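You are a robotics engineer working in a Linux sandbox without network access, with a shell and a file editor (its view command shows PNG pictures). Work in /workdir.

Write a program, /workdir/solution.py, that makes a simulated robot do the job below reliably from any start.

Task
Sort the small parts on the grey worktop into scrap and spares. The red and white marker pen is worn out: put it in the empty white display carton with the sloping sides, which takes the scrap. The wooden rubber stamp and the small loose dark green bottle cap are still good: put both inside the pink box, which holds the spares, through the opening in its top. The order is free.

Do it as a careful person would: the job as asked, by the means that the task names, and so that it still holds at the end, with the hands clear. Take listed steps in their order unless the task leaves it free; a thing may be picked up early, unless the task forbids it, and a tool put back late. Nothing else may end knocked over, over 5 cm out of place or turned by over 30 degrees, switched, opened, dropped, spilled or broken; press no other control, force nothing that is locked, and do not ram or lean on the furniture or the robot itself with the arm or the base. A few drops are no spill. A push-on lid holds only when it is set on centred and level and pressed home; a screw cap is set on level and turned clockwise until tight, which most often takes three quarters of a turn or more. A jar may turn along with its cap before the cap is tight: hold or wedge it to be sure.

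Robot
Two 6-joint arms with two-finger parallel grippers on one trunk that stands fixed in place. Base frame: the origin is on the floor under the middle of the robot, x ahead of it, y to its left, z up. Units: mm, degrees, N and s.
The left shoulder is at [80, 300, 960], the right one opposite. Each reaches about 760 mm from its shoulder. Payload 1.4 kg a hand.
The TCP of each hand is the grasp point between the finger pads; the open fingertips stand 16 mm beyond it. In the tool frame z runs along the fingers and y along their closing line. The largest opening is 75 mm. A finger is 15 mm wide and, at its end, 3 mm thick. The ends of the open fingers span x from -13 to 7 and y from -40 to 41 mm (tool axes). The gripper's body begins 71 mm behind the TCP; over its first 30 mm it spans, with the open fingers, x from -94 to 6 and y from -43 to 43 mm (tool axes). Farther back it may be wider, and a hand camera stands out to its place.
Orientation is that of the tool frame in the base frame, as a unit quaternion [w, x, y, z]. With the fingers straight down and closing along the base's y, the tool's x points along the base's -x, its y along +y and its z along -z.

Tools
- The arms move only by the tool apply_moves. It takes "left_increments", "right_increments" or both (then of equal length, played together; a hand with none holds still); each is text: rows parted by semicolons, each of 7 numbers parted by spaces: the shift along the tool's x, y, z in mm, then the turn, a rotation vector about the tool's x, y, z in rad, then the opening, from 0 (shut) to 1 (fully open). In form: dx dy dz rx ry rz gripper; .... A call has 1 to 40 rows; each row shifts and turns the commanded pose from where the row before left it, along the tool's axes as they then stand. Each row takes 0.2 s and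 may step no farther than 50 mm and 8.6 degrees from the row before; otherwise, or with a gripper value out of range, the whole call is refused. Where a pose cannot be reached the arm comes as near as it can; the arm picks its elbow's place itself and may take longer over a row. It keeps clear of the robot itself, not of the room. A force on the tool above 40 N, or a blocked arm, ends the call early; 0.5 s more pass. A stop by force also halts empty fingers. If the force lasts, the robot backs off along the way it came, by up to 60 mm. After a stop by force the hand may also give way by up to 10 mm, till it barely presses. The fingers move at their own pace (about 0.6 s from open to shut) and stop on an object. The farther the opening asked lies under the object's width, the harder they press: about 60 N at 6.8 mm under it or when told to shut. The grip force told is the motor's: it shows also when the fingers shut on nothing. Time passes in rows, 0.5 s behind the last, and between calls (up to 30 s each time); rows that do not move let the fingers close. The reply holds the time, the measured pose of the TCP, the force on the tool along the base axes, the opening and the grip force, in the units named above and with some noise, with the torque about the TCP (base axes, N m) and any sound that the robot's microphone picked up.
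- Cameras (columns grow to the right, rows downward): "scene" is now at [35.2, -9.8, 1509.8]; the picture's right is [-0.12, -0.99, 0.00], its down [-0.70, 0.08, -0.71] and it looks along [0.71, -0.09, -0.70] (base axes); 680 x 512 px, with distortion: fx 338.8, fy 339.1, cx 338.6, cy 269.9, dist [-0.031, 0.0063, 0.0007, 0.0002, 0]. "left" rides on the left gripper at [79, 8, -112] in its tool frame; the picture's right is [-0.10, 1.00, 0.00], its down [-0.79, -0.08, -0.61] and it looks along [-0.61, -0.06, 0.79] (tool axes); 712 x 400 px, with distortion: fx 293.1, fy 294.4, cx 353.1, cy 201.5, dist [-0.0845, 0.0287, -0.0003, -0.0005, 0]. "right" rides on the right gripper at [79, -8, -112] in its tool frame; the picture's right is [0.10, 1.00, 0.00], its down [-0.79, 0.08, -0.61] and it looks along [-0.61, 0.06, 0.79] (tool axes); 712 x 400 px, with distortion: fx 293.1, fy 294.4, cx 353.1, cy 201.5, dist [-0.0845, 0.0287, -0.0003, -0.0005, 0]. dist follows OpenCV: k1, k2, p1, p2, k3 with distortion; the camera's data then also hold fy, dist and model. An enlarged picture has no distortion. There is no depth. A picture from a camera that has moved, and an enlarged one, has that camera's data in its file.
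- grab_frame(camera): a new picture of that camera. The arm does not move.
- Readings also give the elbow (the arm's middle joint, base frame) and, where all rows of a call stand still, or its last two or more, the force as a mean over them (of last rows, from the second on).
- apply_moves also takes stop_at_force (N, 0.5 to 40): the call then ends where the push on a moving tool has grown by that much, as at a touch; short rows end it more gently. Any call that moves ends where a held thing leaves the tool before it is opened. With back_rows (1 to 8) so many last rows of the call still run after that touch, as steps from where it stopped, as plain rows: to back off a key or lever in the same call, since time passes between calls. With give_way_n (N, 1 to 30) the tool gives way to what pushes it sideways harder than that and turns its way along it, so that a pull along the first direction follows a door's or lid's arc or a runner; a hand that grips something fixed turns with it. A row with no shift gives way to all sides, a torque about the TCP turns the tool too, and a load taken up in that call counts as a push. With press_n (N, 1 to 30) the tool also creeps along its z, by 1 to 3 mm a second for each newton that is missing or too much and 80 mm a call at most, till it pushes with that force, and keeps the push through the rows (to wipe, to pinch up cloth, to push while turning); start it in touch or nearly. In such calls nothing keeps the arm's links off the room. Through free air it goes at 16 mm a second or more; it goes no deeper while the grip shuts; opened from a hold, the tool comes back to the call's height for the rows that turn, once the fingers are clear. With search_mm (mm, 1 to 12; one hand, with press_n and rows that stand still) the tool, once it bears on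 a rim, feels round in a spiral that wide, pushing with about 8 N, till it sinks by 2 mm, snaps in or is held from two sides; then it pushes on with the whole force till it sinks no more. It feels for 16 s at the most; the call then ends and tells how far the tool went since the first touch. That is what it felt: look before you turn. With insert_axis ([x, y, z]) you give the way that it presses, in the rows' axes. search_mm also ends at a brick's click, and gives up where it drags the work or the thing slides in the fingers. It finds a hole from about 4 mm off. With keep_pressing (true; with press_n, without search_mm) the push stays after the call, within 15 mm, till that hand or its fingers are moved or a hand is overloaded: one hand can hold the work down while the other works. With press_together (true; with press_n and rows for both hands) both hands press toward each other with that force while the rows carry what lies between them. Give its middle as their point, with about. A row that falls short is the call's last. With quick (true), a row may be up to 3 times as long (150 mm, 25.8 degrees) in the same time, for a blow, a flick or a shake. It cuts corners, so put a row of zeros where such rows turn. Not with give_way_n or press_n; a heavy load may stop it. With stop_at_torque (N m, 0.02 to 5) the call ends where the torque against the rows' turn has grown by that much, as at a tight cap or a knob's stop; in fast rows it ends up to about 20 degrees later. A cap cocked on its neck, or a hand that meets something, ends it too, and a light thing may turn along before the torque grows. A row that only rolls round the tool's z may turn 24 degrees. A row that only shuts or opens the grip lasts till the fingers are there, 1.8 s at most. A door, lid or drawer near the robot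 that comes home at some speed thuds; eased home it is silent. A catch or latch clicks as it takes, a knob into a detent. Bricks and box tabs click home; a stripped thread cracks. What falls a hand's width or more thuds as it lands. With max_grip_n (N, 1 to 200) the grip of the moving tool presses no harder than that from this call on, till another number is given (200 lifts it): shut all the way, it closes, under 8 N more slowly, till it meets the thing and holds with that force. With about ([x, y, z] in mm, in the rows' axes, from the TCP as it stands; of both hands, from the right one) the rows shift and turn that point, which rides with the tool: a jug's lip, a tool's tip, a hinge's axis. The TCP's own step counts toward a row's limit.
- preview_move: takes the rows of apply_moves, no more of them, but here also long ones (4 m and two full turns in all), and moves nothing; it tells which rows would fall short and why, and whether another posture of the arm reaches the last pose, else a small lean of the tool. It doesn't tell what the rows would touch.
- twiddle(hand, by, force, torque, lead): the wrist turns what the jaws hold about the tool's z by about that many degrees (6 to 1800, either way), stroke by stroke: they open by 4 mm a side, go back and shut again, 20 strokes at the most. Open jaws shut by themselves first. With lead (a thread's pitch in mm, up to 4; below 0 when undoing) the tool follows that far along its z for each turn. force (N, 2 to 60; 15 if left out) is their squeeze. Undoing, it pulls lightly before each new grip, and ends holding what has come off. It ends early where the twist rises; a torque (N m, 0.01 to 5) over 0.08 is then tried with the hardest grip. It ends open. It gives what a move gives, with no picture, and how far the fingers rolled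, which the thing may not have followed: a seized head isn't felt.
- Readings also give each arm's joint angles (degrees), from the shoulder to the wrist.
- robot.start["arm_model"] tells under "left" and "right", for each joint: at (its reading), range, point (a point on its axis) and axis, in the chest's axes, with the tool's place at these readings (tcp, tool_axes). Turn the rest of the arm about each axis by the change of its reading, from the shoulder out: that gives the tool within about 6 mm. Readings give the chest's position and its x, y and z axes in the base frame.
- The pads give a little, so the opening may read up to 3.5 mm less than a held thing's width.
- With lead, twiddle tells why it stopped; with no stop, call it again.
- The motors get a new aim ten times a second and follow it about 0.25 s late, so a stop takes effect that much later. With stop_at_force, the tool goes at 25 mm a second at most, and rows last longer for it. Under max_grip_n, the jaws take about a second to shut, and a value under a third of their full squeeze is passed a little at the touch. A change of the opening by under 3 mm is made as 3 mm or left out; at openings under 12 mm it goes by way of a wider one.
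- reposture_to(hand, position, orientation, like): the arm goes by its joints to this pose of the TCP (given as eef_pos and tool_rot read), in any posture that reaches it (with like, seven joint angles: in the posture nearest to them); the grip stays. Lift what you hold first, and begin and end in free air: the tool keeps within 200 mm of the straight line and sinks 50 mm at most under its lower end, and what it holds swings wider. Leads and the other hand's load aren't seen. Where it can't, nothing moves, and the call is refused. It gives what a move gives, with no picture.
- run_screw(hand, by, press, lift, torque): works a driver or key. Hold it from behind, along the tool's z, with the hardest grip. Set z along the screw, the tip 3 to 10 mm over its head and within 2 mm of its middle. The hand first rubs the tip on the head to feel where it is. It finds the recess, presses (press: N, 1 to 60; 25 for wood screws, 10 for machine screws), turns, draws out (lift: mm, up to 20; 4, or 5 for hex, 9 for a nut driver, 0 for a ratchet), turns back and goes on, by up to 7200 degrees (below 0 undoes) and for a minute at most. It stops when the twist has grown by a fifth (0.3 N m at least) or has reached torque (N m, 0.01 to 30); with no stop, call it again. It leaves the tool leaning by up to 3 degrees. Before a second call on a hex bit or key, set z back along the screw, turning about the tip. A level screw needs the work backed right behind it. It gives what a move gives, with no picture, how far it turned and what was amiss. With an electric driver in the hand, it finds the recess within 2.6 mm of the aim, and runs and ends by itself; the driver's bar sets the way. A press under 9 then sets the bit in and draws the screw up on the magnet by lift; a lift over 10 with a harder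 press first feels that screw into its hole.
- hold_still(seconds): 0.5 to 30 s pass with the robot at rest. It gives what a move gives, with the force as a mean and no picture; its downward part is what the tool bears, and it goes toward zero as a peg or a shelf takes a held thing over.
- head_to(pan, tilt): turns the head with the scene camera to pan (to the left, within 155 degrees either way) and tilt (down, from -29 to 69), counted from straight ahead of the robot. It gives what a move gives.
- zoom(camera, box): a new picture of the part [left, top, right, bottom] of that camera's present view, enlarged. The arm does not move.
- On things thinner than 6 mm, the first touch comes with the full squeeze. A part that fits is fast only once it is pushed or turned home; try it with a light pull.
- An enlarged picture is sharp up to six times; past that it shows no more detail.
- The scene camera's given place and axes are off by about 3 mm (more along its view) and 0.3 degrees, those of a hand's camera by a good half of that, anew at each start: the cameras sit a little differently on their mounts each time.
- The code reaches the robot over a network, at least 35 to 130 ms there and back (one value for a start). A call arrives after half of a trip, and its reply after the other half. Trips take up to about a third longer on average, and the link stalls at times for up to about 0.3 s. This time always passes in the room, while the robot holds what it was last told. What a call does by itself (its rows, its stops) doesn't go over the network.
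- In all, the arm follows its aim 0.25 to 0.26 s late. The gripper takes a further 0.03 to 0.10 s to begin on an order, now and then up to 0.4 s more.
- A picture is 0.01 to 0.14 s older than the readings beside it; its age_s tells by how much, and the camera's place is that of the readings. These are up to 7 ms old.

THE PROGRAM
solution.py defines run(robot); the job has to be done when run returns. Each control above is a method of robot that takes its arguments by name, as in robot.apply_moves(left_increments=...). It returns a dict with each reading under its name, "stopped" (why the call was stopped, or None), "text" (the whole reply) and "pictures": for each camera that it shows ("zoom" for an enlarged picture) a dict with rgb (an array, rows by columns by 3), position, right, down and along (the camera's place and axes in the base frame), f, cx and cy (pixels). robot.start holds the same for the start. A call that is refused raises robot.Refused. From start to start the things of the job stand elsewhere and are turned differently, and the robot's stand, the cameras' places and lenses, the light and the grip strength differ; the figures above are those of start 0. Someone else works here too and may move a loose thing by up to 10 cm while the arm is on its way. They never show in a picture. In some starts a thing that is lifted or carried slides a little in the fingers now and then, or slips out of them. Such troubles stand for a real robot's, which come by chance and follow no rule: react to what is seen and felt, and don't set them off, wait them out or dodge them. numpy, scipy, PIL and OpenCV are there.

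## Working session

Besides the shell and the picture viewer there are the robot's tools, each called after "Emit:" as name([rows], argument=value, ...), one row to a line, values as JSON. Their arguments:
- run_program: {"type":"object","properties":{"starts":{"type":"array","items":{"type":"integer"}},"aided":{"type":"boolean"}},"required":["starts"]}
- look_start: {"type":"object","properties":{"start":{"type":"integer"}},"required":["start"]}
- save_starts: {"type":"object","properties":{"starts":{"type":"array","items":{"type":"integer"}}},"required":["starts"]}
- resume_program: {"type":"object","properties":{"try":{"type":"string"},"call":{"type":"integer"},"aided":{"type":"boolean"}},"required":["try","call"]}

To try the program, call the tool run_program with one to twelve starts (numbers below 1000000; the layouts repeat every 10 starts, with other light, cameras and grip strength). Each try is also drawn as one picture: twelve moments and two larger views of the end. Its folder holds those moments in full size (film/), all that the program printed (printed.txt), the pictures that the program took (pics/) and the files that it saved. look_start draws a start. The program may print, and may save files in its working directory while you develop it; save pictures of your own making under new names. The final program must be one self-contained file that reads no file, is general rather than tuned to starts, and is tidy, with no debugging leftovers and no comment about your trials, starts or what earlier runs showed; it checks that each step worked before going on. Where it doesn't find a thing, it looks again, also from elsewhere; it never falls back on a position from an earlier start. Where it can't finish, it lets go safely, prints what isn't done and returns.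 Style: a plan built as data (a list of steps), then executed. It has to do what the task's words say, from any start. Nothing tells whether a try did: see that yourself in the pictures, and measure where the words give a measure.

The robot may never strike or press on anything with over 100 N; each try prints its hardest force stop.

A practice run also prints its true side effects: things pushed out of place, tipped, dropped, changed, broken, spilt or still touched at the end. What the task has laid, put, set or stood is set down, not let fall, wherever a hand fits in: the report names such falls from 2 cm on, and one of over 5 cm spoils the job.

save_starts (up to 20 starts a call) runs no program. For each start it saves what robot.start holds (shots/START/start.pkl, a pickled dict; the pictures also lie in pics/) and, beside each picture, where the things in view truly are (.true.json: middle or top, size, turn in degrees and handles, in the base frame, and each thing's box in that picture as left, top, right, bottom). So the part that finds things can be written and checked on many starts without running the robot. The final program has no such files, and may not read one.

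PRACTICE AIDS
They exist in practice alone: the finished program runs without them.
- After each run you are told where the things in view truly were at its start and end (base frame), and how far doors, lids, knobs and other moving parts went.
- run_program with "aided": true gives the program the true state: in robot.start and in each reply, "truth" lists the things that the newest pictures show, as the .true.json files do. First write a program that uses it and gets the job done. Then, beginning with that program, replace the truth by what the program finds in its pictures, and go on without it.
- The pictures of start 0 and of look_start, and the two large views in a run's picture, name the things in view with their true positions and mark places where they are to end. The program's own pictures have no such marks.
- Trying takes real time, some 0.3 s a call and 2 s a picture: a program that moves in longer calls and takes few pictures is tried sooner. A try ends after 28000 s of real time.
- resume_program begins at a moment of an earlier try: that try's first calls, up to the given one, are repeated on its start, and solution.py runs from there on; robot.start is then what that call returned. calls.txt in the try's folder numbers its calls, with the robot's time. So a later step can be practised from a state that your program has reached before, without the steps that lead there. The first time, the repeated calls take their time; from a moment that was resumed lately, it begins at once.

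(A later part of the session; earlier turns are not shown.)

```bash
            if (carry(across, self.body(arm))[..., 2].min() > TOP + above + arm.doubt * (above > 0)
                    and self.need(arm, terrain, across, arm.doubt + 4).max() < 4):
                break
        for leg in (up, across, down[::-1]):
            if np.abs(difference(leg[0], leg[-1])).max() > 0.5:
                self.go(arm, leg[1:])

    def park(self, arm):
        if np.abs(difference(arm.pose, arm.parked)).max() > 25:
            self.travel(arm, arm.parked, 0 if arm.holding else TALLEST)

    def hover(self, arm, goal, terrain, margin):
        """The lowest pose over the goal that keeps the margin."""
        return arm.within_reach(shift(z=max(self.need(arm, terrain, goal, margin)[0], 25)) @ goal)

    def viewpoint(self, arm, goal, middle):
        """A pose above and behind the goal from which the hand's camera sees that point well."""
        terrain = self.planner().terrain()
        back = -unit((goal @ arm.mount)[:3, 2] * (1, 1, 0))
        options = []
        for distance in np.arange(20, 181, 20):
            pose = self.hover(arm, shift(*back * distance) @ goal, terrain, arm.doubt)
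            _, down, ahead = carry(invert(pose @ arm.mount), middle[None])[0]
            options.append((max(abs(down) / ahead, 0.38) + distance / 5000, pose))
        return min(options, key=lambda option: option[0])[1]

    def creep(self, arm, goal):
        """Goes over the goal and straight down to it, in short moves that each make up for the last one's miss."""
        height = arm.pose[2, 3] - goal[2, 3]
        for rise in [*np.linspace(height, 0, int(abs(height) / 14) + 2), 0, 0, 0]:
            pose = shift(z=rise) @ goal
            if np.abs(difference(arm.pose, pose)).max() > 1.2 and arm.inch(pose, stop_at_force=22):
                break
        miss = difference(arm.pose, goal)
        if np.hypot(*miss[:2]) > 5 or abs(miss[2]) > 9:
            raise Trouble(f"the {arm.side} hand does not get to its goal")

    # ---- checking

    @staticmethod
    def feel(arm):
        """Rests the arm, and tells whether the thing that it held has slipped out."""
        arm.rest()
        slipped = arm.holding and arm.width < PARTS[arm.holding].width / 2
        if slipped:
            print(f"the {arm.holding.name} has slipped out")
            arm.holding = None
        return slipped

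    def check(self, arm, target, spread):
        """Makes sure that the load is still held, and that the target and what is near the hand are in place."""
        if self.feel(arm):
            raise Trouble(f"the {arm.side} hand is empty")
        _, met, gone = self.scene.look(arm, target, spread)
        if target in gone or (target and target not in met and spread is not CLOSE):
            raise Trouble(f"the {target.name} is not where it was")
        for shape in gone - self.queried:
            near = np.linalg.norm(self.things[shape][:2, 3] - arm.pose[:2, 3]) < shape.radius + 200
            if near and not is_home(shape, self.things):
                self.queried.add(shape)
                raise Trouble(f"the {shape.name} may have been moved")

    def missing(self):
        held = [arm.holding for arm in self.arms.values()]
        return [shape for shape in SHAPES if shape not in self.things and shape not in held]

    def take_stock(self):
        """Clears the view and finds all things that are not in a hand; with the hands' cameras if need be."""
        for arm in self.arms.values():
            self.feel(arm)
            self.park(arm)
        self.scene.survey([shape for shape in SHAPES if shape in self.things or shape in self.missing()])
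        self.ground.extend(self.things)
        for arm in self.arms.values():
            for lookout in arm.lookouts:
                if self.missing() and not arm.holding:
                    self.travel(arm, self.hover(arm, lookout, self.planner().terrain(), arm.doubt), TALLEST)
                    arm.rest()
                    self.scene.glimpse(arm, self.missing(), WIDE)
                    self.ground.extend(self.things)
            self.park(arm)

    # ---- the steps

    def sight(self, arm, goal, target, above):
        """Goes to where the hand's camera has the goal before it, and finds where the hand truly is."""
        middle = self.things[target][:3, 3] if target else goal[:3, 3]
        self.travel(arm, self.viewpoint(arm, goal, middle), above)
        self.check(arm, target, WIDE if arm.doubt > 20 else NEAR)
        arm.doubt = 20

    def hover_over(self, arm, goal, target):
        self.travel(arm, self.hover(arm, goal, self.planner().terrain(), 14), 0)
        self.check(arm, target, NEAR)

    def lower(self, arm, goal, target):
        """Brings the hand down to goal(), which follows the target as the hand's camera sees it."""
        pose = goal()
        if arm.pose[2, 3] - pose[2, 3] > 18:
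            self.creep(arm, shift(z=14) @ pose)
            self.check(arm, target, CLOSE)
            pose = goal()
        self.creep(arm, pose)
        self.check(arm, target, CLOSE)

    def renew(self, arm, step):
        renewed = self.planner().renew(arm, step)
        if renewed is None:
            raise Trouble(f"the {arm.side} hand cannot take the {step.shape.name}")
        return renewed

    def take(self, arm, step):
        shape, part = step.shape, PARTS[step.shape]
        arm.set_jaws(part.open_to_take)
        step = self.renew(arm, step)
        self.sight(arm, self.things[shape] @ step.grasp, shape, TALLEST)
        step = self.renew(arm, step)
        self.hover_over(arm, self.things[shape] @ step.grasp, shape)
        self.lower(arm, lambda: self.things[shape] @ step.grasp, shape)
        arm.set_jaws(0, max_grip_n=part.squeeze)
        if not part.width - 7 < arm.width < part.width + 4:
            arm.set_jaws(part.open_to_take)
            raise Trouble(f"the {shape.name} was not caught")
        arm.holding, arm.origin, self.puts = shape, self.things.pop(shape), 0
        grip = invert(arm.origin) @ arm.pose
        arm.grip = grip @ shift(y=(invert(grip) @ step.grasp)[1, 3])  # the jaws draw the thing to their middle

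    def put(self, arm, step):
        def goal(steady):
            pose = self.planner().release(arm, step, steady)
            if pose is None:
                raise Trouble(f"the {arm.side} hand cannot set the {step.shape.name} down there")
            return pose

        container = step.container
        self.puts += 1
        self.sight(arm, goal(0), container, container.corners[:, 2].max() if container else 0)
        self.hover_over(arm, goal(0.03), container)
        self.lower(arm, lambda: goal(0.4), container)
        self.let_go(arm, container)

    def let_go(self, arm, container):
        shape, arm.holding = arm.holding, None
        self.things[shape] = come_to_rest(shape, arm.pose @ invert(arm.grip), container)
        arm.set_jaws(PARTS[shape].open_to_leave)
        self.go(arm, arm.climb(arm.pose, 45), pace=12, keep_lag=True)

    def confirm(self, arm, step):
        """Makes sure that the thing is where it was put, and that the rest of the plan still holds."""
        expected = dict(self.things)
        arm.rest()
        if not self.scene.glimpse(arm, [step.shape], NEAR):
            del self.things[step.shape]
        self.take_stock()
        if step.container and step.shape not in self.things:  # let go inside, and to be seen nowhere else
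            self.things[step.shape] = expected[step.shape]
        if step.container and not is_home(step.shape, self.things):
            raise Trouble(f"the {step.shape.name} is not in the {step.container.name}")
        for shape, pose in expected.items():
            if not is_home(shape, self.things) and not lies_at(shape, pose, self.things):
                raise Trouble(f"the {shape.name} is not where it was")

    def carry_out(self, step):
        arm = self.arms[step.side]
        try:
            if not arm.holding:
                self.take(arm, step)
            self.put(arm, step)
        except Trouble:
            arm.mishaps.append(arm.pose)
            raise
        arm.mishaps.clear()
        self.queried.clear()
        self.confirm(arm, step)

    # ---- the whole job

    def undone(self):
        return [shape for shape in PARTS if not is_home(shape, self.things)]

    def make_plan(self):
        """The list of steps that is called for now. A thing that is still in a hand comes first."""
        planner = self.planner()
        for arm in self.arms.values():
            if arm.holding:
                step = planner.unload(arm, self.puts < MOST_PUTS)
                return [step] if step else []
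        return planner.plan([shape for shape in self.undone() if {shape, PARTS[shape].home} <= self.things.keys()])

    def withdraw(self, arm):
        """Sets down what the hand still holds, and takes the hand away."""
        if arm.holding and not self.feel(arm):
            step = self.planner().unload(arm, False)
            goal = step.goal @ arm.grip if step else arm.origin @ arm.grip
            self.travel(arm, self.hover(arm, goal, self.planner().terrain(), 14), 0)
            arm.follow([goal], pace=8, stop_at_force=15)
            self.let_go(arm, None)
        self.park(arm)


def run(robot):
    job = Job(robot)
    for _ in range(MOST_PLANS):
        try:
            job.take_stock()
            plan = job.make_plan()
            for step in plan:
                job.carry_out(step)
            if not plan or not job.undone():
                break
        except (Trouble, robot.Refused) as trouble:
            print(f"Planning anew: {trouble}")
    for arm in job.arms.values():
        try:
            job.withdraw(arm)
        except (Trouble, robot.Refused) as trouble:
            print(f"Not done: the {arm.side} hand is not clear: {trouble}")
    for shape in job.undone():
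        print(f"Not done: the {shape.name} is not in the {PARTS[shape].home.name}")
EOF
python3 - <<'EOF'
p='/workdir/dev/p5_plan.py'; s=open(p).read()
a=s.index("def middle_in("); b=s.index("def is_home(")
s=s[:a]+'''def middle_of(shape, pose):
    return carry(pose, shape.middle[None])[0]


def lies_at(shape, pose, things):
    return shape in things and np.linalg.norm(middle_of(shape, things[shape]) - middle_of(shape, pose)) < 15


'''+s[b:]
s=s.replace("middle_in(other, BOX, self.things)[1] > 0","middle_of(other, invert(self.things[BOX]) @ self.things[other])[1] > 0")
s=s.replace("nudge(carry(step.goal, step.shape.middle[None])[0], changes)","nudge(middle_of(step.shape, step.goal), changes)")
open(p,'w').write(s)
p='/workdir/dev/p3_see.py'; s=open(p).read()
s=s.replace("def align(view, camera, things, rng):","def align(view, camera, things, rng, screens=()):")
s=s.replace("        marks = {shape: Marks(shape, place, pose[:3, 3], screens_of(things, shape)) for shape, place in things.items()}\n","        marks = [Marks(shape, place, pose[:3, 3], [*screens, *screens_of(things, shape)])\n                 for shape, place in things.items()]\n")
s=s.replace("            for shape, mark in marks.items():\n","            for mark in marks:\n")
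open(p,'w').write(s)
EOF
cat > dev/dbg.py <<'EOF'


import pickle, time, builtins
def print(*a):
    with open('log.txt', 'a') as f: builtins.print(*a, file=f)
def heading(pose): return np.degrees(np.arctan2(pose[1, 0] - pose[0, 1], pose[0, 0] + pose[1, 1]))
def gam(im, g=0.65): return (255 * (np.clip(im, 0, 255) / 255.) ** g).astype('uint8')
def draw(view, things, cam):
    im = gam(view.rgb)
    im[(view.margin > 0) & (view.margin < 1.5)] = (255, 255, 0)
    for sh, T in things.items():
        m = Marks(sh, T, cam[:3, 3], screens_of(things, sh), sh.grain / 3)
        for u in view.project(m.edges, cam):
            if abs(u).max() < 5000: cv2.circle(im, tuple(int(v) for v in np.round(u)), 1, (0, 255, 0), -1)
    return im
np.set_printoptions(suppress=True, precision=1, linewidth=200)
def desc(T):
    z = T[:3, 2]; return '%s tilt %d az %d yz %d' % (T[:3, 3].round(1), np.degrees(np.arccos(np.clip(-z[2], -1, 1))), np.degrees(np.arctan2(z[1], z[0])), np.degrees(np.arcsin(np.clip(T[2, 1], -1, 1))))
COUNT = [0]; LOOKS = []; FITS = []; LASTVIEW = [None]
_fit = fit_edges
def fit_edges(view, camera, things, *a, **k):
    r = _fit(view, camera, things, *a, **k); FITS.append((camera, things, r)); return r
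_look = Scene.look
def look(self, arm, target, spread):
    before = dict(things=dict((k.name, v) for k, v in self.things.items()), offset=arm.offset, twist=arm.twist, grip=arm.grip, holding=arm.holding and arm.holding.name, side=arm.side, target=target and target.name, spread=spread, mount=arm.mount, grey=arm.grey, width=arm.width)
    FITS.clear()
    view, met, gone = _look(self, arm, target, spread); cam, fr, sup = FITS[-1]; COUNT[0] += 1; LASTVIEW[0] = view
    ok = target in met or bool(met and target is None)
    before['reply'] = self.robot.last_frame; LOOKS.append(before)
    print('  look', COUNT[0], arm.side, target and target.name, ok, desc(arm.pose), 'step', cam.step.round(1), ' '.join('%s %.2f/%d c%.2f' % (sh.name.split()[1][:3], *x, Marks(sh, fr[sh].fitted(), cam.fitted()[:3, 3], screens_of(self.things, sh)).colour_match(view, cam.fitted()[None], 1)[0]) for sh, x in sup.items() if x[1] > 5),
          ('load %.2f/%d %s' % (*FITS[-2][2][arm.holding], FITS[-2][0].step.round(1))) if arm.holding else '')
    things = {sh: f.fitted() for sh, f in fr.items()}
    if arm.holding: things[arm.holding] = cam.fitted() @ invert(arm.mount) @ invert(arm.grip)
    cv2.imwrite('look%02d.jpg' % COUNT[0], draw(view, things, cam.fitted())[..., ::-1])
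    return view, met, gone
Scene.look = look
class Spy:
    def __init__(self, robot): self._r = robot; self.start = robot.start; self.Refused = robot.Refused; self.n = 0
    def __getattr__(self, name):
        f = getattr(self._r, name)
        def call(**kw):
            r = f(**kw); self.n += 1; self.last = r
            if name == 'grab_frame': self.last_frame = r
            if r.get('stopped'): print('  STOP call', self.n, r['stopped'])
            return r
        return call

def wrap(cls, name, before=None, after=None):
    f = getattr(cls, name)
    def g(self, *a, **k):
        if before: before(self, *a, **k)
        r = f(self, *a, **k)
        if after: after(self, r, *a, **k)
        return r
    setattr(cls, name, g)
wrap(Job, 'carry_out', lambda j, st: print('STEP call', j.scene.robot.n, st.shape.name, st.side, st.container and st.container.name, 'cost %.1f' % st.cost))
wrap(Job, 'take', None, lambda j, r, arm, st: print('  took call', j.scene.robot.n, 'width', arm.width, 'grip', desc(arm.grip)))
wrap(Job, 'creep', None, lambda j, r, arm, goal: print('  creep miss', difference(arm.pose, goal).round(1), 'lag', difference(arm.read, arm.aim).round(1), 'F', j.scene.robot.last.get(arm.side + '_contact_force')))
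wrap(Job, 'lower', None, lambda j, r, arm, goal, t: arm.holding and print('  release: lowest %.1f' % (carry(arm.pose @ invert(arm.grip), arm.holding.corners)[:, 2].min() - TOP), desc(arm.pose)))
wrap(Scene, 'survey', None, lambda s, r, shapes: print('  survey', ' | '.join('%s %s %.0f up%.1f %.2f' % (sh.name.split()[1], T[:3, 3].round(), heading(T), T[2, 2], QUAL.get(sh, 0)) for sh, T in s.things.items()), 'missing', [x.name for x in shapes if x not in s.things]))
QUAL = {}; SPOT = {}
wrap(Scene, 'find', None, lambda s, r, shape, *a, **k: QUAL.__setitem__(shape, r[0]))
wrap(Scene, 'spot', None, lambda s, r, view, shape, *a, **k: SPOT.__setitem__(shape, r))
def after_glimpse(s, r, arm, shapes, spread):
    print('  glimpse', COUNT[0], r, ' | '.join('%s %.2f %s' % (sh.name.split()[1], SPOT[sh][0], SPOT[sh][1] is not None and (middle_of(sh, SPOT[sh][1]).round(), SPOT[sh][1][2, 2].round(1))) for sh in shapes))
    cv2.imwrite('look%02d.jpg' % COUNT[0], draw(LASTVIEW[0], {**s.things, **{sh: SPOT[sh][1] for sh in shapes if SPOT[sh][1] is not None}}, LASTVIEW[0].pose)[..., ::-1])
wrap(Scene, 'glimpse', None, after_glimpse)
SENT = []
wrap(Arm, 'send', None, lambda a, r, aims, **k: SENT.append((a.side, len(aims), a.inverse(a.seen(aims[-1]))[0], a.inverse(a.pose)[0], a.robot.last[a.side + '_joint angles'], a.robot.last['time_s'], k)))
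_run = run
def run(robot):
    try: _run(Spy(robot))
    finally: pickle.dump(LOOKS, open('looks.pkl', 'wb')); pickle.dump(SENT, open('sent.pkl', 'wb'))
EOF
python3 - <<'EOF'
p='/workdir/dev/tp.py'; s=open(p).read()
a=s.index("    P=np.vstack"); b=s.index("def desc")
s=s[:a]+"    g=Ground(); g.extend(things)\n    return Planner(arms,things,g)\n"+s[b:]
s=s.replace("print(q.round(),room, np.abs(a.forward(q)-a.parked).max())","print(q.round(),room,[(a.within_reach(l)[:3,3].round(),desc(a.within_reach(l))) for l in a.lookouts])")
open(p,'w').write(s)
p='/workdir/dev/s.py'; s=open(p).read()
s=s.replace("        elif l.startswith('  took')","        elif l.startswith('  glimpse'): out.append('G%s:%s%s'%(l.split()[1],l.split()[4],'' if 'True' in l.split()[2] else 'FAIL'))\n        elif l.startswith('  took')")
open(p,'w').write(s)
EOF
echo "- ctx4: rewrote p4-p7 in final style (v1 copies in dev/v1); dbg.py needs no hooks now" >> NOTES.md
./mk.sh dbg.py && awk 'length>120{print FILENAME": "FNR}' dev/p?_*.py; python3 dev/tp.py 0 1 2 3 4 5 6 7 8 9 2>&1 | cut -c1-200
```

```text
[ 29. -18. 110.  78.   0.  -1.] 8.617542743050862 [(array([ 410.,  120., 1040.]), 'tilt 12 az -20 yz -2'), (array([ 530.,  240., 1020.]), 'tilt 17 az -19 yz 10')]
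[-29. -18. 110.  78.  -0.   1.] 8.617542743050862 [(array([ 410., -120., 1040.]), 'tilt 12 az 20 yz 2'), (array([ 530., -240., 1020.]), 'tilt 17 az 19 yz -10')]
0 13s
    marker pen right white carton 0 cost 1.1 take 0.8 tilt 29 az 31 yz 0 room 62 -> [ 616. -218.] tilt 29 az 6 yz 0 room 17 leave 0.3 drop 0 tip 0
    rubber stamp left pink box -1 cost 2.2 take 0.1 tilt 50 az -7 yz 0 room 41 -> [620.  97.] tilt 50 az -36 yz 0 room 30 leave 2.1 drop 0 tip 0
    bottle cap left pink box 1 cost 15.5 take 4.5 tilt 50 az -52 yz 0 room 12 -> [571.  85.] tilt 42 az 13 yz 0 room 27 leave 9.7 drop 12 tip 8
1 26s
    marker pen right white carton 0 cost 13.7 take 0.9 tilt 29 az 23 yz 0 room 61 -> [ 663. -202.] tilt 35 az -25 yz 29 room 13 leave 8.1 drop 0 tip 31
    rubber stamp left pink box 1 cost 4.4 take 2.2 tilt 65 az 26 yz 0 room 27 -> [669.  30.] tilt 65 az -43 yz 0 room 23 leave 2.2 drop 0 tip 0
    bottle cap right pink box -1 cost 30.4 take 3.1 tilt 50 az 7 yz 0 room 44 -> [630.  38.] tilt 57 az 12 yz 0 room 19 leave 26.0 drop 20 tip 8
2 15s
    marker pen right white carton 0 cost 6.4 take 1.6 tilt 20 az 0 yz 0 room 26 -> [ 591. -173.] tilt 24 az -25 yz 14 room 18 leave 4.0 drop 3 tip 15
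    rubber stamp left pink box 1 cost 4.7 take 2.3 tilt 65 az 26 yz 0 room 25 -> [643.  11.] tilt 65 az -53 yz 0 room 25 leave 2.4 drop 0 tip 0
    bottle cap left pink box -1 cost 20.8 take 8.1 tilt 54 az -52 yz 0 room 16 -> [593.  13.] tilt 46 az -3 yz 0 room 21 leave 11.3 drop 14 tip 8
3 55s
    marker pen right white carton 0 cost 9.2 take 0.4 tilt 15 az 43 yz 0 room 20 -> [ 667. -300.] tilt 37 az -5 yz 29 room 17 leave 2.5 drop 0 tip 31
    rubber stamp left pink box -1 cost 4.1 take 1.3 tilt 65 az -26 yz 0 room 52 -> [706.  64.] tilt 65 az -17 yz 0 room 18 leave 2.4 drop 1 tip 0
    bottle cap right None 1 cost 41.7 take 0.3 tilt 20 az 0 yz 0 room 43 -> [ 510. -100.] tilt 20 az -19 yz 0 room 19 leave 0.4 drop 0 tip 0
    bottle cap left pink box 1 cost 24.9 take 3.1 tilt 45 az -42 yz 0 room 28 -> [667.  58.] tilt 53 az -4 yz 0 room 16 leave 19.1 drop 14 tip 8
4 11s
    marker pen right white carton 0 cost 14.1 take 1.0 tilt 29 az -12 yz 0 room 56 -> [ 662. -157.] tilt 48 az 14 yz -14 room 21 leave 5.1 drop 0 tip 22
    rubber stamp left pink box -1 cost 2.7 take 0.5 tilt 40 az -84 yz 0 room 28 -> [561.  57.] tilt 40 az -3 yz 0 room 25 leave 2.2 drop 0 tip 0
    bottle cap right pink box 1 cost 13.6 take 3.1 tilt 40 az 0 yz 0 room 55 -> [556.  19.] tilt 41 az 0 yz 12 room 21 leave 7.3 drop 14 tip 12
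5 11s
    marker pen left white carton 0 cost 7.5 take 1.0 tilt 29 az -61 yz 0 room 53 -> [643.  35.] tilt 47 az 6 yz -29 room 17 leave 1.7 drop 3 tip 31
    rubber stamp left pink box 1 cost 2.0 take 0.0 tilt 54 az -2 yz 0 room 49 -> [678. 244.] tilt 54 az -12 yz 0 room 31 leave 2.0 drop 0 tip 0
    bottle cap left pink box -1 cost 12.6 take 1.6 tilt 40 az -37 yz 0 room 29 -> [674. 196.] tilt 48 az -11 yz 0 room 23 leave 9.7 drop 14 tip 8
6 25s
    marker pen left white carton 0 cost 28.6 take 10.1 tilt 40 az -75 yz 0 room 23 -> [660.   3.] tilt 57 az -40 yz 14 room 14 leave 11.3 drop 14 tip 22
    rubber stamp left pink box -1 cost 3.5 take 1.1 tilt 45 az 50 yz 0 room 31 -> [616. 293.] tilt 45 az -35 yz 0 room 28 leave 2.4 drop 0 tip 0
    bottle cap left pink box 1 cost 9.9 take 1.8 tilt 34 az -37 yz 0 room 20 -> [568. 280.] tilt 26 az 14 yz 0 room 29 leave 6.9 drop 14 tip 8
7 20s
    rubber stamp left pink box 1 cost 2.5 take 0.2 tilt 40 az 17 yz 0 room 55 -> [555. 109.] tilt 40 az -54 yz 0 room 32 leave 2.3 drop 0 tip 0
    marker pen left None 0 cost 31.1 take 1.4 tilt 25 az -82 yz 0 room 35 -> [470. -10.] tilt 25 az 0 yz 0 room 22 leave 0.3 drop 0 tip 0
    marker pen right white carton 0 cost 13.4 take 1.1 tilt 29 az 0 yz 0 room 37 -> [ 661. -102.] tilt 41 az 7 yz 29 room 17 leave 10.1 drop 13 tip 30
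    bottle cap left pink box -1 cost 11.2 take 1.6 tilt 50 az -45 yz 0 room 32 -> [594. 137.] tilt 42 az -46 yz 0 room 30 leave 8.4 drop 14 tip 8
8 13s
    marker pen right white carton 0 cost 5.9 take 1.4 tilt 29 az 84 yz 0 room 37 -> [ 611. -170.] tilt 33 az 49 yz -14 room 19 leave 3.8 drop 3 tip 15
    rubber stamp left pink box -1 cost 2.3 take 0.2 tilt 50 az -44 yz 0 room 47 -> [611.  83.] tilt 50 az -4 yz 0 room 31 leave 2.1 drop 0 tip 0
    bottle cap left pink box 1 cost 15.4 take 4.0 tilt 50 az -52 yz 0 room 11 -> [584. 125.] tilt 42 az -46 yz 0 room 34 leave 10.1 drop 14 tip 8
9 12s
    marker pen right white carton 0 cost 8.4 take 1.5 tilt 29 az 87 yz 0 room 23 -> [ 599. -198.] tilt 29 az 14 yz 0 room 17 leave 6.9 drop 13 tip 0
    rubber stamp left pink box -1 cost 3.0 take 0.7 tilt 45 az -67 yz 0 room 36 -> [597. 131.] tilt 45 az 7 yz 0 room 31 leave 2.2 drop 0 tip 0
    bottle cap left pink box 1 cost 11.4 take 1.2 tilt 50 az -52 yz 0 room 13 -> [626. 169.] tilt 42 az -24 yz 0 room 28 leave 8.9 drop 11 tip 8
```

Emit:
run_program(starts=[60,61,62,63,66,67])

```text
start 60: the program ran to its end; ended at 446 s after 218 calls; force stops 0; side effects: none; picture: runs/014_start60/film.png
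truly, at the start (base frame, mm): rubber stamp middle [438.0, 158.0, 909.0], turned -127.0 degrees; pink sweets box middle [608.0, 73.0, 897.0], turned 104.0 degrees; marker pen middle [433.0, -86.0, 879.0], turned -148.0 degrees; display carton middle [616.0, -218.0, 917.0], turned -83.0 degrees; lid middle [450.0, -226.0, 884.0], turned -90.0 degrees; spray bottle middle [530.0, 510.0, 1075.0], turned 10.0 degrees; sponge middle [445.0, 605.0, 956.0]; spray bottle trigger middle [494.0, 504.0, 1165.0], turned to -0.0 degrees (shut 0.0, open 20.0); microfibre cloth middle [611.0, -562.0, 873.0], its own corners [[434.0, -404.0, 873.0], [455.0, -727.0, 874.0], [777.0, -713.0, 873.0], [757.0, -391.0, 875.0]], 100% lying open; cleaning cupboard drawer middle [587.0, -561.0, 740.0], slid to 0.0 (shut 0.0, open 445.0); top side unit drawer middle [587.0, -10.0, 744.0], slid to 0.0 (shut 0.0, open 445.0)
truly, at the end (base frame, mm): rubber stamp middle [618.0, 97.0, 913.0], turned -167.0 degrees; pink sweets box middle [608.0, 73.0, 897.0], turned 104.0 degrees; marker pen middle [613.0, -220.0, 882.0], turned -174.0 degrees; display carton middle [616.0, -218.0, 917.0], turned -83.0 degrees; lid middle [560.0, 89.0, 886.0], turned -77.0 degrees; sponge middle [445.0, 605.0, 956.0]; spray bottle trigger middle [494.0, 504.0, 1165.0], turned to -0.0 degrees (shut 0.0, open 20.0); spray bottle middle [530.0, 510.0, 1075.0], turned 10.0 degrees
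truly, parts that move: spray bottle trigger turns from 0 (shut) to 20 (open) degrees: -0 at the start, -0 to -0 on the way, -0 at the end; cleaning cupboard drawer slides from 0 (shut) to 445 (open) mm: 0 at the start, 0 to 0 on the way, 0 at the end; top side unit drawer slides from 0 (shut) to 445 (open) mm: 0 at the start, 0 to 0 on the way, 0 at the end; barcode scanner trigger turns from 0 (shut) to 12 (open) degrees: -0 at the start, -0 to -0 on the way, -0 at the end; second side unit drawer slides from 0 (shut) to 445 (open) mm: 0 at the start, 0 to 0 on the way, 0 at the end

start 61: the program ran to its end; ended at 416 s after 200 calls; force stops 0; side effects: none; picture: runs/014_start61/film.png
truly, at the start (base frame, mm): rubber stamp middle [549.0, 198.0, 909.0], turned 76.0 degrees; pink sweets box middle [653.0, 51.0, 897.0], turned -93.0 degrees; marker pen middle [466.0, -153.0, 879.0], turned 23.0 degrees; display carton middle [642.0, -214.0, 917.0], turned 29.0 degrees; lid middle [500.0, -239.0, 884.0], turned -90.0 degrees; spray bottle middle [580.0, 510.0, 1075.0], turned 10.0 degrees; spray bottle trigger middle [544.0, 504.0, 1165.0], turned to -0.0 degrees (shut 0.0, open 20.0); microfibre cloth middle [661.0, -562.0, 873.0], its own corners [[484.0, -404.0, 873.0], [505.0, -727.0, 874.0], [827.0, -713.0, 873.0], [807.0, -391.0, 875.0]], 100% lying open; cleaning cupboard drawer middle [637.0, -561.0, 740.0], slid to 0.0 (shut 0.0, open 445.0); top side unit drawer middle [637.0, -10.0, 744.0], slid to 0.0 (shut 0.0, open 445.0); shampoo bottle middle [730.0, 493.0, 1030.0], turned 58.0 degrees; ink pad middle [850.0, -219.0, 878.0], turned -90.0 degrees; barcode scanner trigger middle [797.0, 125.0, 995.0], turned to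 -0.0 degrees (shut 0.0, open 12.0)
truly, at the end (base frame, mm): rubber stamp middle [669.0, 30.0, 913.0], turned 7.0 degrees; pink sweets box middle [653.0, 51.0, 897.0], turned -93.0 degrees; marker pen middle [652.0, -227.0, 882.0], turned -25.0 degrees; display carton middle [642.0, -214.0, 917.0], turned 29.0 degrees; lid middle [621.0, 37.0, 888.0], turned -103.0 degrees; sponge middle [495.0, 605.0, 956.0]; spray bottle trigger middle [544.0, 504.0, 1165.0], turned to -0.0 degrees (shut 0.0, open 20.0); spray bottle middle [580.0, 510.0, 1075.0], turned 10.0 degrees
truly, parts that move: spray bottle trigger turns from 0 (shut) to 20 (open) degrees: -0 at the start, -0 to -0 on the way, -0 at the end; cleaning cupboard drawer slides from 0 (shut) to 445 (open) mm: 0 at the start, 0 to 0 on the way, 0 at the end; top side unit drawer slides from 0 (shut) to 445 (open) mm: 0 at the start, 0 to 0 on the way, 0 at the end; barcode scanner trigger turns from 0 (shut) to 12 (open) degrees: -0 at the start, -0 to -0 on the way, -0 at the end; second side unit drawer slides from 0 (shut) to 445 (open) mm: 0 at the start, 0 to 0 on the way, 0 at the end

start 62: the program ran to its end; ended at 562 s after 265 calls; force stops 0; side effects: none; picture: runs/014_start62/film.png
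truly, at the start (base frame, mm): rubber stamp middle [516.0, 201.0, 909.0], turned -93.0 degrees; pink sweets box middle [627.0, 32.0, 897.0], turned -93.0 degrees; marker pen middle [461.0, -3.0, 879.0], turned 1.0 degrees; display carton middle [580.0, -184.0, 917.0], turned -175.0 degrees; lid middle [450.0, -242.0, 884.0], turned -90.0 degrees; sponge middle [445.0, 605.0, 956.0]; spray bottle middle [530.0, 510.0, 1075.0], turned 10.0 degrees; spray bottle trigger middle [494.0, 504.0, 1165.0], turned to -0.0 degrees (shut 0.0, open 20.0); microfibre cloth middle [611.0, -562.0, 873.0], its own corners [[434.0, -404.0, 873.0], [455.0, -727.0, 874.0], [777.0, -713.0, 873.0], [757.0, -391.0, 875.0]], 100% lying open; cleaning cupboard drawer middle [587.0, -561.0, 740.0], slid to 0.0 (shut 0.0, open 445.0); top side unit drawer middle [587.0, -10.0, 744.0], slid to 0.0 (shut 0.0, open 445.0); shampoo bottle middle [672.0, 532.0, 1030.0], turned 87.0 degrees
truly, at the end (base frame, mm): rubber stamp middle [601.0, 6.0, 913.0], turned -180.0 degrees; pink sweets box middle [627.0, 32.0, 897.0], turned -93.0 degrees; marker pen middle [590.0, -175.0, 882.0], turned -60.0 degrees; display carton middle [580.0, -184.0, 917.0], turned -175.0 degrees; lid middle [665.0, 13.0, 888.0], turned -103.0 degrees; sponge middle [445.0, 605.0, 956.0]; spray bottle trigger middle [494.0, 504.0, 1165.0], turned to -0.0 degrees (shut 0.0, open 20.0); spray bottle middle [530.0, 510.0, 1075.0], turned 10.0 degrees
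truly, parts that move: spray bottle trigger turns from 0 (shut) to 20 (open) degrees: -0 at the start, -0 to -0 on the way, -0 at the end; cleaning cupboard drawer slides from 0 (shut) to 445 (open) mm: 0 at the start, 0 to 0 on the way, 0 at the end; top side unit drawer slides from 0 (shut) to 445 (open) mm: 0 at the start, 0 to 0 on the way, 0 at the end; barcode scanner trigger turns from 0 (shut) to 12 (open) degrees: -0 at the start, -0 to -0 on the way, -0 at the end; second side unit drawer slides from 0 (shut) to 445 (open) mm: 0 at the start, 0 to 0 on the way, 0 at the end; third side unit drawer slides from 0 (shut) to 445 (open) mm: 0 at the start, 0 to 0 on the way, 0 at the end

start 63: the program ran to its end; ended at 586 s after 293 calls; force stops 1, the hardest at 40 N; side effects: none; picture: runs/014_start63/film.png
truly, at the start (base frame, mm): rubber stamp middle [548.0, 110.0, 909.0], turned -16.0 degrees; pink sweets box middle [690.0, 43.0, 897.0], turned 93.0 degrees; marker pen middle [516.0, -170.0, 879.0], turned 43.0 degrees; display carton middle [656.0, -279.0, 917.0], turned -4.0 degrees; lid middle [500.0, -310.0, 884.0], turned -90.0 degrees; spray bottle middle [580.0, 460.0, 1075.0], turned 10.0 degrees; spray bottle trigger middle [544.0, 454.0, 1165.0], turned to -0.0 degrees (shut 0.0, open 20.0); top side unit drawer middle [637.0, -60.0, 744.0], slid to 0.0 (shut 0.0, open 445.0); microfibre cloth middle [661.0, -612.0, 873.0], its own corners [[484.0, -454.0, 873.0], [505.0, -777.0, 874.0], [827.0, -763.0, 873.0], [807.0, -441.0, 875.0]], 100% lying open; cleaning cupboard drawer middle [637.0, -611.0, 740.0], slid to 0.0 (shut 0.0, open 445.0); shampoo bottle middle [759.0, 480.0, 1030.0], turned -161.0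 degrees; ink pad middle [850.0, -290.0, 878.0], turned -90.0 degrees; second side unit drawer middle [637.0, -60.0, 609.0], slid to 0.0 (shut 0.0, open 445.0)
truly, at the end (base frame, mm): rubber stamp middle [701.0, 65.0, 913.0], turned -8.0 degrees; pink sweets box middle [690.0, 43.0, 897.0], turned 93.0 degrees; marker pen middle [671.0, -303.0, 882.0], turned -63.0 degrees; display carton middle [656.0, -279.0, 917.0], turned -4.0 degrees; lid middle [664.0, -5.0, 886.0], turned 105.0 degrees; sponge middle [495.0, 555.0, 956.0]; spray bottle trigger middle [544.0, 454.0, 1165.0], turned to -0.0 degrees (shut 0.0, open 20.0); spray bottle middle [580.0, 460.0, 1075.0], turned 10.0 degrees
truly, parts that move: spray bottle trigger turns from 0 (shut) to 20 (open) degrees: -0 at the start, -0 to -0 on the way, -0 at the end; top side unit drawer slides from 0 (shut) to 445 (open) mm: 0 at the start, 0 to 0 on the way, 0 at the end; cleaning cupboard drawer slides from 0 (shut) to 445 (open) mm: 0 at the start, 0 to 0 on the way, 0 at the end; second side unit drawer slides from 0 (shut) to 445 (open) mm: 0 at the start, 0 to 0 on the way, 0 at the end; barcode scanner trigger turns from 0 (shut) to 12 (open) degrees: -0 at the start, -0 to -0 on the way, -0 at the end; third side unit drawer slides from 0 (shut) to 445 (open) mm: 0 at the start, 0 to 0 on the way, 0 at the end

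start 66: the program ran to its end; ended at 402 s after 198 calls; force stops 0; side effects: none; picture: runs/014_start66/film.png
truly, at the start (base frame, mm): rubber stamp middle [453.0, 268.0, 909.0], turned -70.0 degrees; pink sweets box middle [605.0, 269.0, 897.0], turned 105.0 degrees; marker pen middle [541.0, 59.0, 879.0], turned -75.0 degrees; display carton middle [660.0, 13.0, 917.0], turned 0.0 degrees; lid middle [500.0, -67.0, 884.0], turned -90.0 degrees; microfibre cloth middle [661.0, -512.0, 873.0], its own corners [[484.0, -354.0, 873.0], [505.0, -677.0, 874.0], [827.0, -663.0, 873.0], [807.0, -341.0, 875.0]], 100% lying open; cleaning cupboard drawer middle [637.0, -511.0, 740.0], slid to 0.0 (shut 0.0, open 445.0); spray bottle middle [580.0, 560.0, 1075.0], turned 10.0 degrees; sponge middle [495.0, 655.0, 956.0]; top side unit drawer middle [637.0, 40.0, 744.0], slid to 0.0 (shut 0.0, open 445.0); spray bottle trigger middle [544.0, 554.0, 1165.0], turned to -0.0 degrees (shut 0.0, open 20.0)
truly, at the end (base frame, mm): rubber stamp middle [613.0, 296.0, 913.0], turned -156.0 degrees; pink sweets box middle [604.0, 270.0, 897.0], turned 104.0 degrees; marker pen middle [666.0, -2.0, 882.0], turned -52.0 degrees; display carton middle [660.0, 13.0, 917.0], turned 0.0 degrees; lid middle [566.0, 278.0, 888.0], turned -41.0 degrees; sponge middle [495.0, 655.0, 956.0]; spray bottle trigger middle [544.0, 554.0, 1165.0], turned to -0.0 degrees (shut 0.0, open 20.0); spray bottle middle [580.0, 560.0, 1075.0], turned 10.0 degrees
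truly, parts that move: cleaning cupboard drawer slides from 0 (shut) to 445 (open) mm: 0 at the start, 0 to 0 on the way, 0 at the end; top side unit drawer slides from 0 (shut) to 445 (open) mm: 0 at the start, 0 to 0 on the way, 0 at the end; spray bottle trigger turns from 0 (shut) to 20 (open) degrees: -0 at the start, -0 to -0 on the way, -0 at the end; barcode scanner trigger turns from 0 (shut) to 12 (open) degrees: -0 at the start, -0 to -0 on the way, -0 at the end; second side unit drawer slides from 0 (shut) to 445 (open) mm: 0 at the start, 0 to 0 on the way, 0 at the end; third side unit drawer slides from 0 (shut) to 445 (open) mm: 0 at the start, 0 to 0 on the way, 0 at the end

start 67: the program ran to its end; ended at 1209 s after 451 calls; force stops 0; side effects: none; picture: runs/014_start67/film.png
truly, at the start (base frame, mm): rubber stamp middle [511.0, 265.0, 909.0], turned -63.0 degrees; pink sweets box middle [581.0, 102.0, 897.0], turned 126.0 degrees; marker pen middle [451.0, 171.0, 879.0], turned 98.0 degrees; display carton middle [645.0, -123.0, 917.0], turned 75.0 degrees; lid middle [500.0, -126.0, 884.0], turned -90.0 degrees; sponge middle [495.0, 605.0, 956.0]; spray bottle middle [580.0, 510.0, 1075.0], turned 10.0 degrees; spray bottle trigger middle [544.0, 504.0, 1165.0], turned to -0.0 degrees (shut 0.0, open 20.0); microfibre cloth middle [661.0, -562.0, 873.0], its own corners [[484.0, -404.0, 873.0], [505.0, -727.0, 874.0], [827.0, -713.0, 873.0], [807.0, -391.0, 875.0]], 100% lying open; cleaning cupboard drawer middle [637.0, -561.0, 740.0], slid to 0.0 (shut 0.0, open 445.0); top side unit drawer middle [637.0, -10.0, 744.0], slid to 0.0 (shut 0.0, open 445.0)
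truly, at the end (base frame, mm): rubber stamp middle [511.0, 265.0, 909.0], turned -63.0 degrees; pink sweets box middle [581.0, 102.0, 897.0], turned 126.0 degrees; marker pen middle [647.0, -106.0, 882.0], turned 177.0 degrees; display carton middle [645.0, -123.0, 917.0], turned 75.0 degrees; lid middle [500.0, -126.0, 884.0], turned -90.0 degrees; sponge middle [495.0, 605.0, 956.0]; spray bottle trigger middle [544.0, 504.0, 1165.0], turned to -0.0 degrees (shut 0.0, open 20.0); spray bottle middle [580.0, 510.0, 1075.0], turned 10.0 degrees
truly, parts that move: spray bottle trigger turns from 0 (shut) to 20 (open) degrees: -0 at the start, -0 to -0 on the way, -0 at the end; cleaning cupboard drawer slides from 0 (shut) to 445 (open) mm: 0 at the start, 0 to 0 on the way, 0 at the end; top side unit drawer slides from 0 (shut) to 445 (open) mm: 0 at the start, 0 to 0 on the way, 0 at the end; barcode scanner trigger turns from 0 (shut) to 12 (open) degrees: -0 at the start, -0 to -0 on the way, -0 at the end; second side unit drawer slides from 0 (shut) to 445 (open) mm: 0 at the start, 0 to 0 on the way, 0 at the end; third side unit drawer slides from 0 (shut) to 445 (open) mm: 0 at the start, 0 to 0 on the way, 0 at the end
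```

```bash
cd /workdir; python3 dev/s.py 014 | cut -c1-420; echo; grep -n -B6 -A6 STOP runs/014_start63/log.txt | cut -c1-250; echo; head -24 runs/014_start67/log.txt | cut -c1-250
```

```text
014_start60 
   pen r c1.7: w15.7 low3.8 G8:1.60 
   stamp l c2.2: w30.2 low3.2 G17:1.65 
   cap l c17.5: miss[-0.2, 0.8, -3.0] w23.0 low18.9 G26:0.00FAIL missing ['bottle cap'] G27:0.00FAIL G28:0.00FAIL G29:0.00FAIL G30:0.00FAIL
014_start61 
   pen r c13.1: w15.7 L7[load 0.00/0 [0. 0. 0. 0. 0. 0.]] L8[load 0.00/0 [0. 0. 0. 0. 0. 0.]] low10.4 G9:1.49 
   stamp l c4.5: w30.1 miss[1.1, -0.6, 4.8] L17[load 0.00/0 [0. 0. 0. 0. 0. 0.]] low8.1 G18:1.50 carton=1.37 
   cap r c28.7: w23.0 L25[load 0.61/18 [ 0.6 -0.2 0.9 0.2 0.8 0. ]] L26[load 0.38/15 [-1.1 0. -0.9 -0.1 -5.4 0.2]] low25.0 G27:0.00FAIL carton=1.37 cap=1.53
014_start62 
   pen r c6.3: miss[0.9, 0.5, 2.7] w15.7 miss[1.8, 0.4, 2.9] low4.0 G9:1.80 
   stamp l c4.7: w30.2 <<Planning anew: the white carton may have been moved>> 
   stamp l c2.5: L20[load 0.00/0 [0. 0. 0. 0. 0. 0.]] low3.0 G21:1.20FAIL 
   cap l c47.1: w23.2 L29[load 0.00/0 [0. 0. 0. 0. 0. 0.]] low25.3 G30:0.00FAIL missing ['bottle cap'] G31:0.55FAIL G32:0.00FAIL G33:0.00FAIL G34:0.00FAIL
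014_start63 
   pen r c9.5: miss[0.3, 0.1, 3.6] w15.9 low5.0 G9:1.77 
   stamp l c4.1: w30.2 low8.6 G18:1.24FAIL 
   cap r>None c39.7: w23.0 low-0.3 G27:1.89 
   cap l c22.9: w23.0 <<STOP call 216 stopped in row 26 (left hand): the force on the tool changed by as much as was asked; the commanded pose now lies on the row's line, as >> <<Planning anew: the left hand does not get to its goal>> <<STOP call 217 stopped (left hand): the force on the tool passed its limit at 40 N (the readings are from after the stop); the commanded pose is now th>> 
   cap l c16.5: L37[load 0.83/12 [-5.2 -0.2 -4.5 1.4 -4.8 -1.1]] low21.9 G38:0.54FAIL missing ['bottle cap'] G39:0.00FAIL G40:0.00FAIL G41:0.00FAIL G42:0.00FAIL
014_start66 
   pen l c29.3: miss[-2.3, 1.4, -1.8] w15.6 miss[-0.1, -0.1, -2.9] L7[load 0.00/0 [0. 0. 0. 0. 0. 0.]] L8[load 0.00/0 [0. 0. 0. 0. 0. 0.]] low15.7 G9:0.00FAIL 
   stamp l c3.9: w29.7 miss[0.7, -0.2, 2.3] low1.4 G18:1.64 
   cap l c9.6: w22.8 L26[load 1.00/14 [ -7. -0. -8.1 0.3 -16.5 -0.2]] low18.9 G27:1.59
014_start67 
   pen l>None c31.9: w15.7 low-0.3 G9:1.91 
   pen r c14.2: w15.7 miss[-0.6, -0.0, -5.1] L16[load 0.00/0 [0. 0. 0. 0. 0. 0.]] L17[load 0.00/0 [0. 0. 0. 0. 0. 0.]] low9.0 G18:0.00FAIL carton=1.39 pen=1.44 <<Planning anew: the marker pen is not in the white carton>> carton=1.39 pen=1.45 
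   pen r c15.4: L19FAIL(pen 0.42/177 c0.55) <<Planning anew: the marker pen is not where it was>> carton=1.39 pen=1.44 
   pen r c15.4: L20FAIL(pen 0.40/177 c0.56) <<Planning anew: the marker pen is not where it was>> pen=1.44 
   pen r c20.4: L21(pen 0.46/177 c0.57) L22(pen 0.51/179 c0.51) L23(pen 0.48/171 c0.45) miss[0.5, -0.3, 2.3] L24(pen 0.48/167 c0.00) <<Planning anew: the marker pen was not caught>> pen=1.44 
   pen r c26.3: L25(pen 0.50/177 c0.53) L26FAIL(pen 0.42/167 c0.57) <<Planning anew: the marker pen is not where it was>> pen=1.45 
   pen l>None c31.4: L27(pen 0.47/189 c0.50) <<Planning anew: the marker pen was not caught>> pen=1.44 
   pen l>None c31.4: L31FAIL(pen 0.43/191 c0.46) <<Planning anew: the marker pen is not where it was>> carton=1.39 pen=1.44 
   pen l>None c31.5: L34(pen 0.59/163 c0.54) L35(pen 0.52/172 c0.51) <<Planning anew: the marker pen was not caught>> pen=1.45 
   pen r c31.9: L36(pen 0.52/177 c0.48) L37(pen 0.46/167 c0.58) miss[1.2, 0.8, 5.0] L38(pen 0.48/168 c0.26) L39(pen 0.48/154 c0.00) <<Planning anew: the marker pen was not caught>> pen=1.44 
   pen l>None c30.9: L40FAIL(pen 0.44/190 c0.33) <<Planning anew: the marker pen is not where it was>> carton=1.38 pen=1.44 
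   pen l>None c31.8: L41FAIL(pen 0.44/190 c0.47) <<Planning anew: the marker pen is not where it was>> carton=1.38 pen=1.45 
   pen l>None c32.8: L42FAIL(pen 0.35/159 c0.20) <<Planning anew: the marker pen is not where it was>> carton=1.39 pen=1.44 
   pen l>None c33.2: L43(pen 0.47/165 c0.19) L44(pen 0.51/178 c0.27) L45(pen 0.56/166 c0.18) L46(pen 0.55/154 c0.26) <<Planning anew: the marker pen was not caught>> pen=1.45 
   pen l>None c34.6: L48(pen 0.55/157 c0.53) L49(pen 0.52/168 c0.50) L50(pen 0.53/186 c0.48) <<Planning anew: the marker pen was not caught>> <<Not done: the marker pen is not in the white carton>> <<Not done: the bottle cap is not in the pink box>> <<Not done: the rubber stamp is not in the pink box>>

60-  look 30 left bottle cap True [513.  -42.7 910.2] tilt 44 az -41 yz 0 step [-0.6  0.7  0.1 -0.1  0.1  0. ] box 0.95/123 c0.81 car 0.72/112 c0.41 sta 0.20/30 c0.75 cap 0.93/96 c0.75 
61-  creep miss [-0.3  0.5 -1.1  0.1  0.4  0.1] lag [-1.5  0.4 -8.3  0.5  0.5 -0.3] F [-0.1, -0.5, 1.1]
62-  look 31 left bottle cap True [513.7 -43.2 897.6] tilt 45 az -41 yz 0 step [-0.1  0.  -0.1  0.  -0.1  0. ] box 1.00/85 c0.73 car 0.78/82 c0.21 sta 0.12/25 c0.77 cap 0.90/96 c0.73 
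63-  took call 205 width 23.0 grip [-4.8  3.7 27.6] tilt 45 az -37 yz 0
64-  look 32 left pink box True [575.1  72.2 945.6] tilt 52 az -1 yz 7 step [-1.9 -3.6  0.8  2.3 -1.2 -1.3] box 0.97/159 c0.77 car 0.68/84 c0.25 load 1.00/54 [ 0.8  0.6 -0.9 -0.3  0.3  0.1]
65-  look 33 left pink box True [651.4  66.1 987.8] tilt 54 az 7 yz 4 step [-3.9  0.4 -1.6  0.6 -0.3  0.3] box 0.86/153 c0.97 sta 0.85/96 c0.63 load 1.00/55 [ 0.1  0.1 -0.4  0.   0.4 -0.1]
66:  STOP call 216 stopped in row 26 (left hand): the force on the tool changed by as much as was asked; the commanded pose now lies on the row's line, as far along as the tool got
67-Planning anew: the left hand does not get to its goal
68:  STOP call 217 stopped (left hand): the force on the tool passed its limit at 40 N (the readings are from after the stop); the commanded pose is now the measured one
69-  survey box [691.  46. 870.] 93 up1.0 1.68 | carton [ 659. -278.  870.] -4 up1.0 1.48 | stamp [703.  70. 870.] 171 up1.0 1.81 | pen [ 673. -301.  882.] -63 up1.0 1.84 missing []
70-STEP call 226 bottle cap left pink box cost 16.5
71-  look 34 left pink box True [584.   86.5 940.4] tilt 49 az -7 yz 4 step [ 4.6  0.8  0.3 -1.2  0.6  0.5] box 0.77/175 c0.79 car 0.66/89 c0.34 sta 0.71/14 c0.87 load 1.00/56 [-1.9 -0.1 -0.3  0.1  3.  -0.2]
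72-  look 35 left pink box True [648.8  64.  965.2] tilt 48 az -7 yz 4 step [-6.  -1.3 -2.5 -0.7 -0.   0.2] box 0.74/156 c0.96 car 0.84/52 c-0.09 sta 0.80/82 c0.56 load 1.00/56 [-0.3 -0.  -0.  -0.   1.  -0. ]
73-  creep miss [-1.   0.9 -1.   0.3  0.4  0.2] lag [ 1.9 -0.3 15.3 -0.2 -1.8  0.4] F [4.4, -1.2, -0.2]
74-  look 36 left pink box True [654.   61.5 936. ] tilt 48 az -11 yz -8 step [2.3 0.8 0.3 1.  0.3 0.7] box 0.95/174 c0.91 car 0.68/43 c0.02 sta 0.55/20 c0.74 load 0.99/17 [ 0.6 -0.3 -0.7  0.8  0.4 -0.4]

  survey box [587. 100. 870.] 127 up1.0 1.83 | carton [ 655. -127.  870.] 75 up1.0 1.52 | stamp [516. 264. 870.] 117 up1.0 1.94 | cap [ 506. -130.  870.] -0 up1.0 1.95 | pen [455. 169. 879.] 98 up1.0 1.91 missing []
STEP call 16 marker pen left None cost 31.9
  look 1 left marker pen True [456.5 201.6 958.1] tilt 25 az -81 yz -1 step [ 2.9  3.1  0.4 -0.4  0.8  2.9] box 0.86/142 c0.96 car 0.93/46 c0.57 sta 0.87/69 c0.97 cap 0.98/96 c0.57 pen 0.95/181 c0.96 
  look 2 left marker pen True [455.9 176.6 920.7] tilt 25 az -80 yz 0 step [-0.  -0.   0.2  0.1 -0.1 -0. ] box 0.85/127 c0.95 car 1.00/13 c0.51 sta 0.86/52 c0.93 cap 0.84/96 c0.68 pen 0.89/173 c0.97 
  creep miss [ 1.  -0.9  0.9 -0.3 -0.4  0.2] lag [ 0.1 -0.9  1.7 -0.3 -0.6  0.3] F [-2.0, 0.0, -1.5]
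  look 3 left marker pen True [452.5 176.8 901.7] tilt 24 az -82 yz 0 step [-0.4 -0.4 -0.4  0.   0.1 -0.1] box 0.85/116 c0.91 sta 0.89/53 c0.96 cap 1.00/42 c0.53 pen 0.94/186 c0.92 
  creep miss [ 0.2 -0.1 -0.7  0.  -0.3 -0.2] lag [ 1.8 -0.7 -2.6 -0.1 -0.1 -0.3] F [-4.0, 0.5, -0.7]
  look 4 left marker pen True [453.5 176.3 889.9] tilt 25 az -81 yz 0 step [-0.3 -0.6  0.5 -0.  -0.  -0.1] box 0.88/106 c0.86 sta 0.88/56 c0.94 cap 1.00/26 c0.47 pen 0.97/186 c0.89 
  took call 39 width 15.7 grip [ 7.3  0.  10.7] tilt 25 az 179 yz 0
  look 5 left None True [441.7 -10.4 907.5] tilt 23 az -1 yz 0 step [ 0.1 -2.9 -3.  -0.6  0.5 -0.5] box 0.93/153 c0.83 car 0.80/29 c0.89 sta 0.91/22 c0.03 cap 1.00/96 c0.79 load 0.98/87 [-0.   1.1 -2.2 -0.7 -1.  -0.1]
  look 6 left None True [458.  -12.  919.4] tilt 25 az 0 yz 0 step [-0.6 -1.7 -0.3 -0.1 -0.3 -0.2] box 0.87/158 c0.75 car 0.79/39 c0.95 sta 0.86/14 c0.06 cap 1.00/96 c0.83 load 0.98/88 [ 0.2  0.  -0.6 -0.1  0.2  0. ]
  creep miss [ 1.  -0.8  0.6 -0.3 -0.3 -0.1] lag [ 2.4  0.1  7.2 -0.6 -1.   0.1] F [-1.3, 1.3, -3.1]
  look 7 left None True [460.9  -7.  905.4] tilt 25 az 2 yz 1 step [ 0.   0.8 -0.5  0.  -0.  -0. ] box 0.88/136 c0.75 car 0.82/34 c0.82 sta 0.87/15 c-0.01 cap 0.99/96 c0.85 load 0.98/88 [-0. -0. -0. -0.  0.  0.]
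  creep miss [-0.9  0.6  0.7 -0.   0.2 -0. ] lag [ 0.5  0.2  3.4 -0.2 -0.5 -0.1] F [3.9, -3.5, 0.7]
  look 8 left None True [462.2  -8.5 892. ] tilt 26 az 1 yz 0 step [ 0.4  0.8  0.1 -0.  -0.1  0. ] box 0.96/118 c0.77 car 0.78/31 c0.84 cap 0.99/96 c0.81 load 0.98/88 [-0.  -0.   0.1 -0.  -0.   0. ]
  release: lowest -0.3 [462.2  -8.5 892. ] tilt 26 az 1 yz 0
  look 9 left None True [462.2  -8.5 937.3] tilt 26 az 1 yz 0 step [-0.8 -1.1  0.5 -0.  -0.  -0.1] box 0.91/163 c0.78 car 0.81/49 c0.95 sta 0.91/33 c0.44 cap 1.00/96 c0.86 pen 0.94/162 c0.95 
  glimpse 9 True pen 1.91 (array([470., -10., 879.]), np.float64(1.0))
  survey box [587. 100. 870.] 127 up1.0 1.84 | carton [ 655. -127.  870.] 75 up1.0 1.42 | stamp [516. 264. 870.] 117 up1.0 1.94 | cap [ 506. -130.  870.] -0 up1.0 1.94 | pen [468. -11. 879.] -180 up1.0 1.83 missing []
STEP call 76 marker pen right white carton cost 14.2
  look 10 right marker pen True [461.7 -20.3 936.1] tilt 22 az -3 yz -2 step [ 6.2 -7.9 -4.5 -2.5  1.9  2.5] box 0.96/131 c0.79 car 0.62/57 c0.31 sta 0.99/87 c0.67 cap 1.00/97 c0.87 pen 0.99/165 c0.87 
  look 11 right marker pen True [475.4 -11.2 909.8] tilt 29 az 0 yz 0 step [ 0.9 -0.7 -0.7 -0.3 -0.3 -0.1] box 0.99/132 c0.74 car 0.71/34 c0.62 sta 0.97/40 c0.44 cap 0.99/96 c0.83 pen 0.98/160 c0.87 
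  creep miss [-1.2 -1.2 -1.5 -0.1  0.4 -0.1] lag [-0.3  0.7 -3.3 -0.4  0.   0.1] F [-3.4, -4.4, -0.6]
  look 12 right marker pen True [476.5  -8.3 904.2] tilt 30 az 0 yz 0 step [ 0.1  0.3  0.3 -0.  -0.   0. ] box 1.00/134 c0.74 car 0.72/33 c0.70 sta 0.97/39 c0.31 cap 0.99/96 c0.75 pen 0.98/162 c0.84 
```

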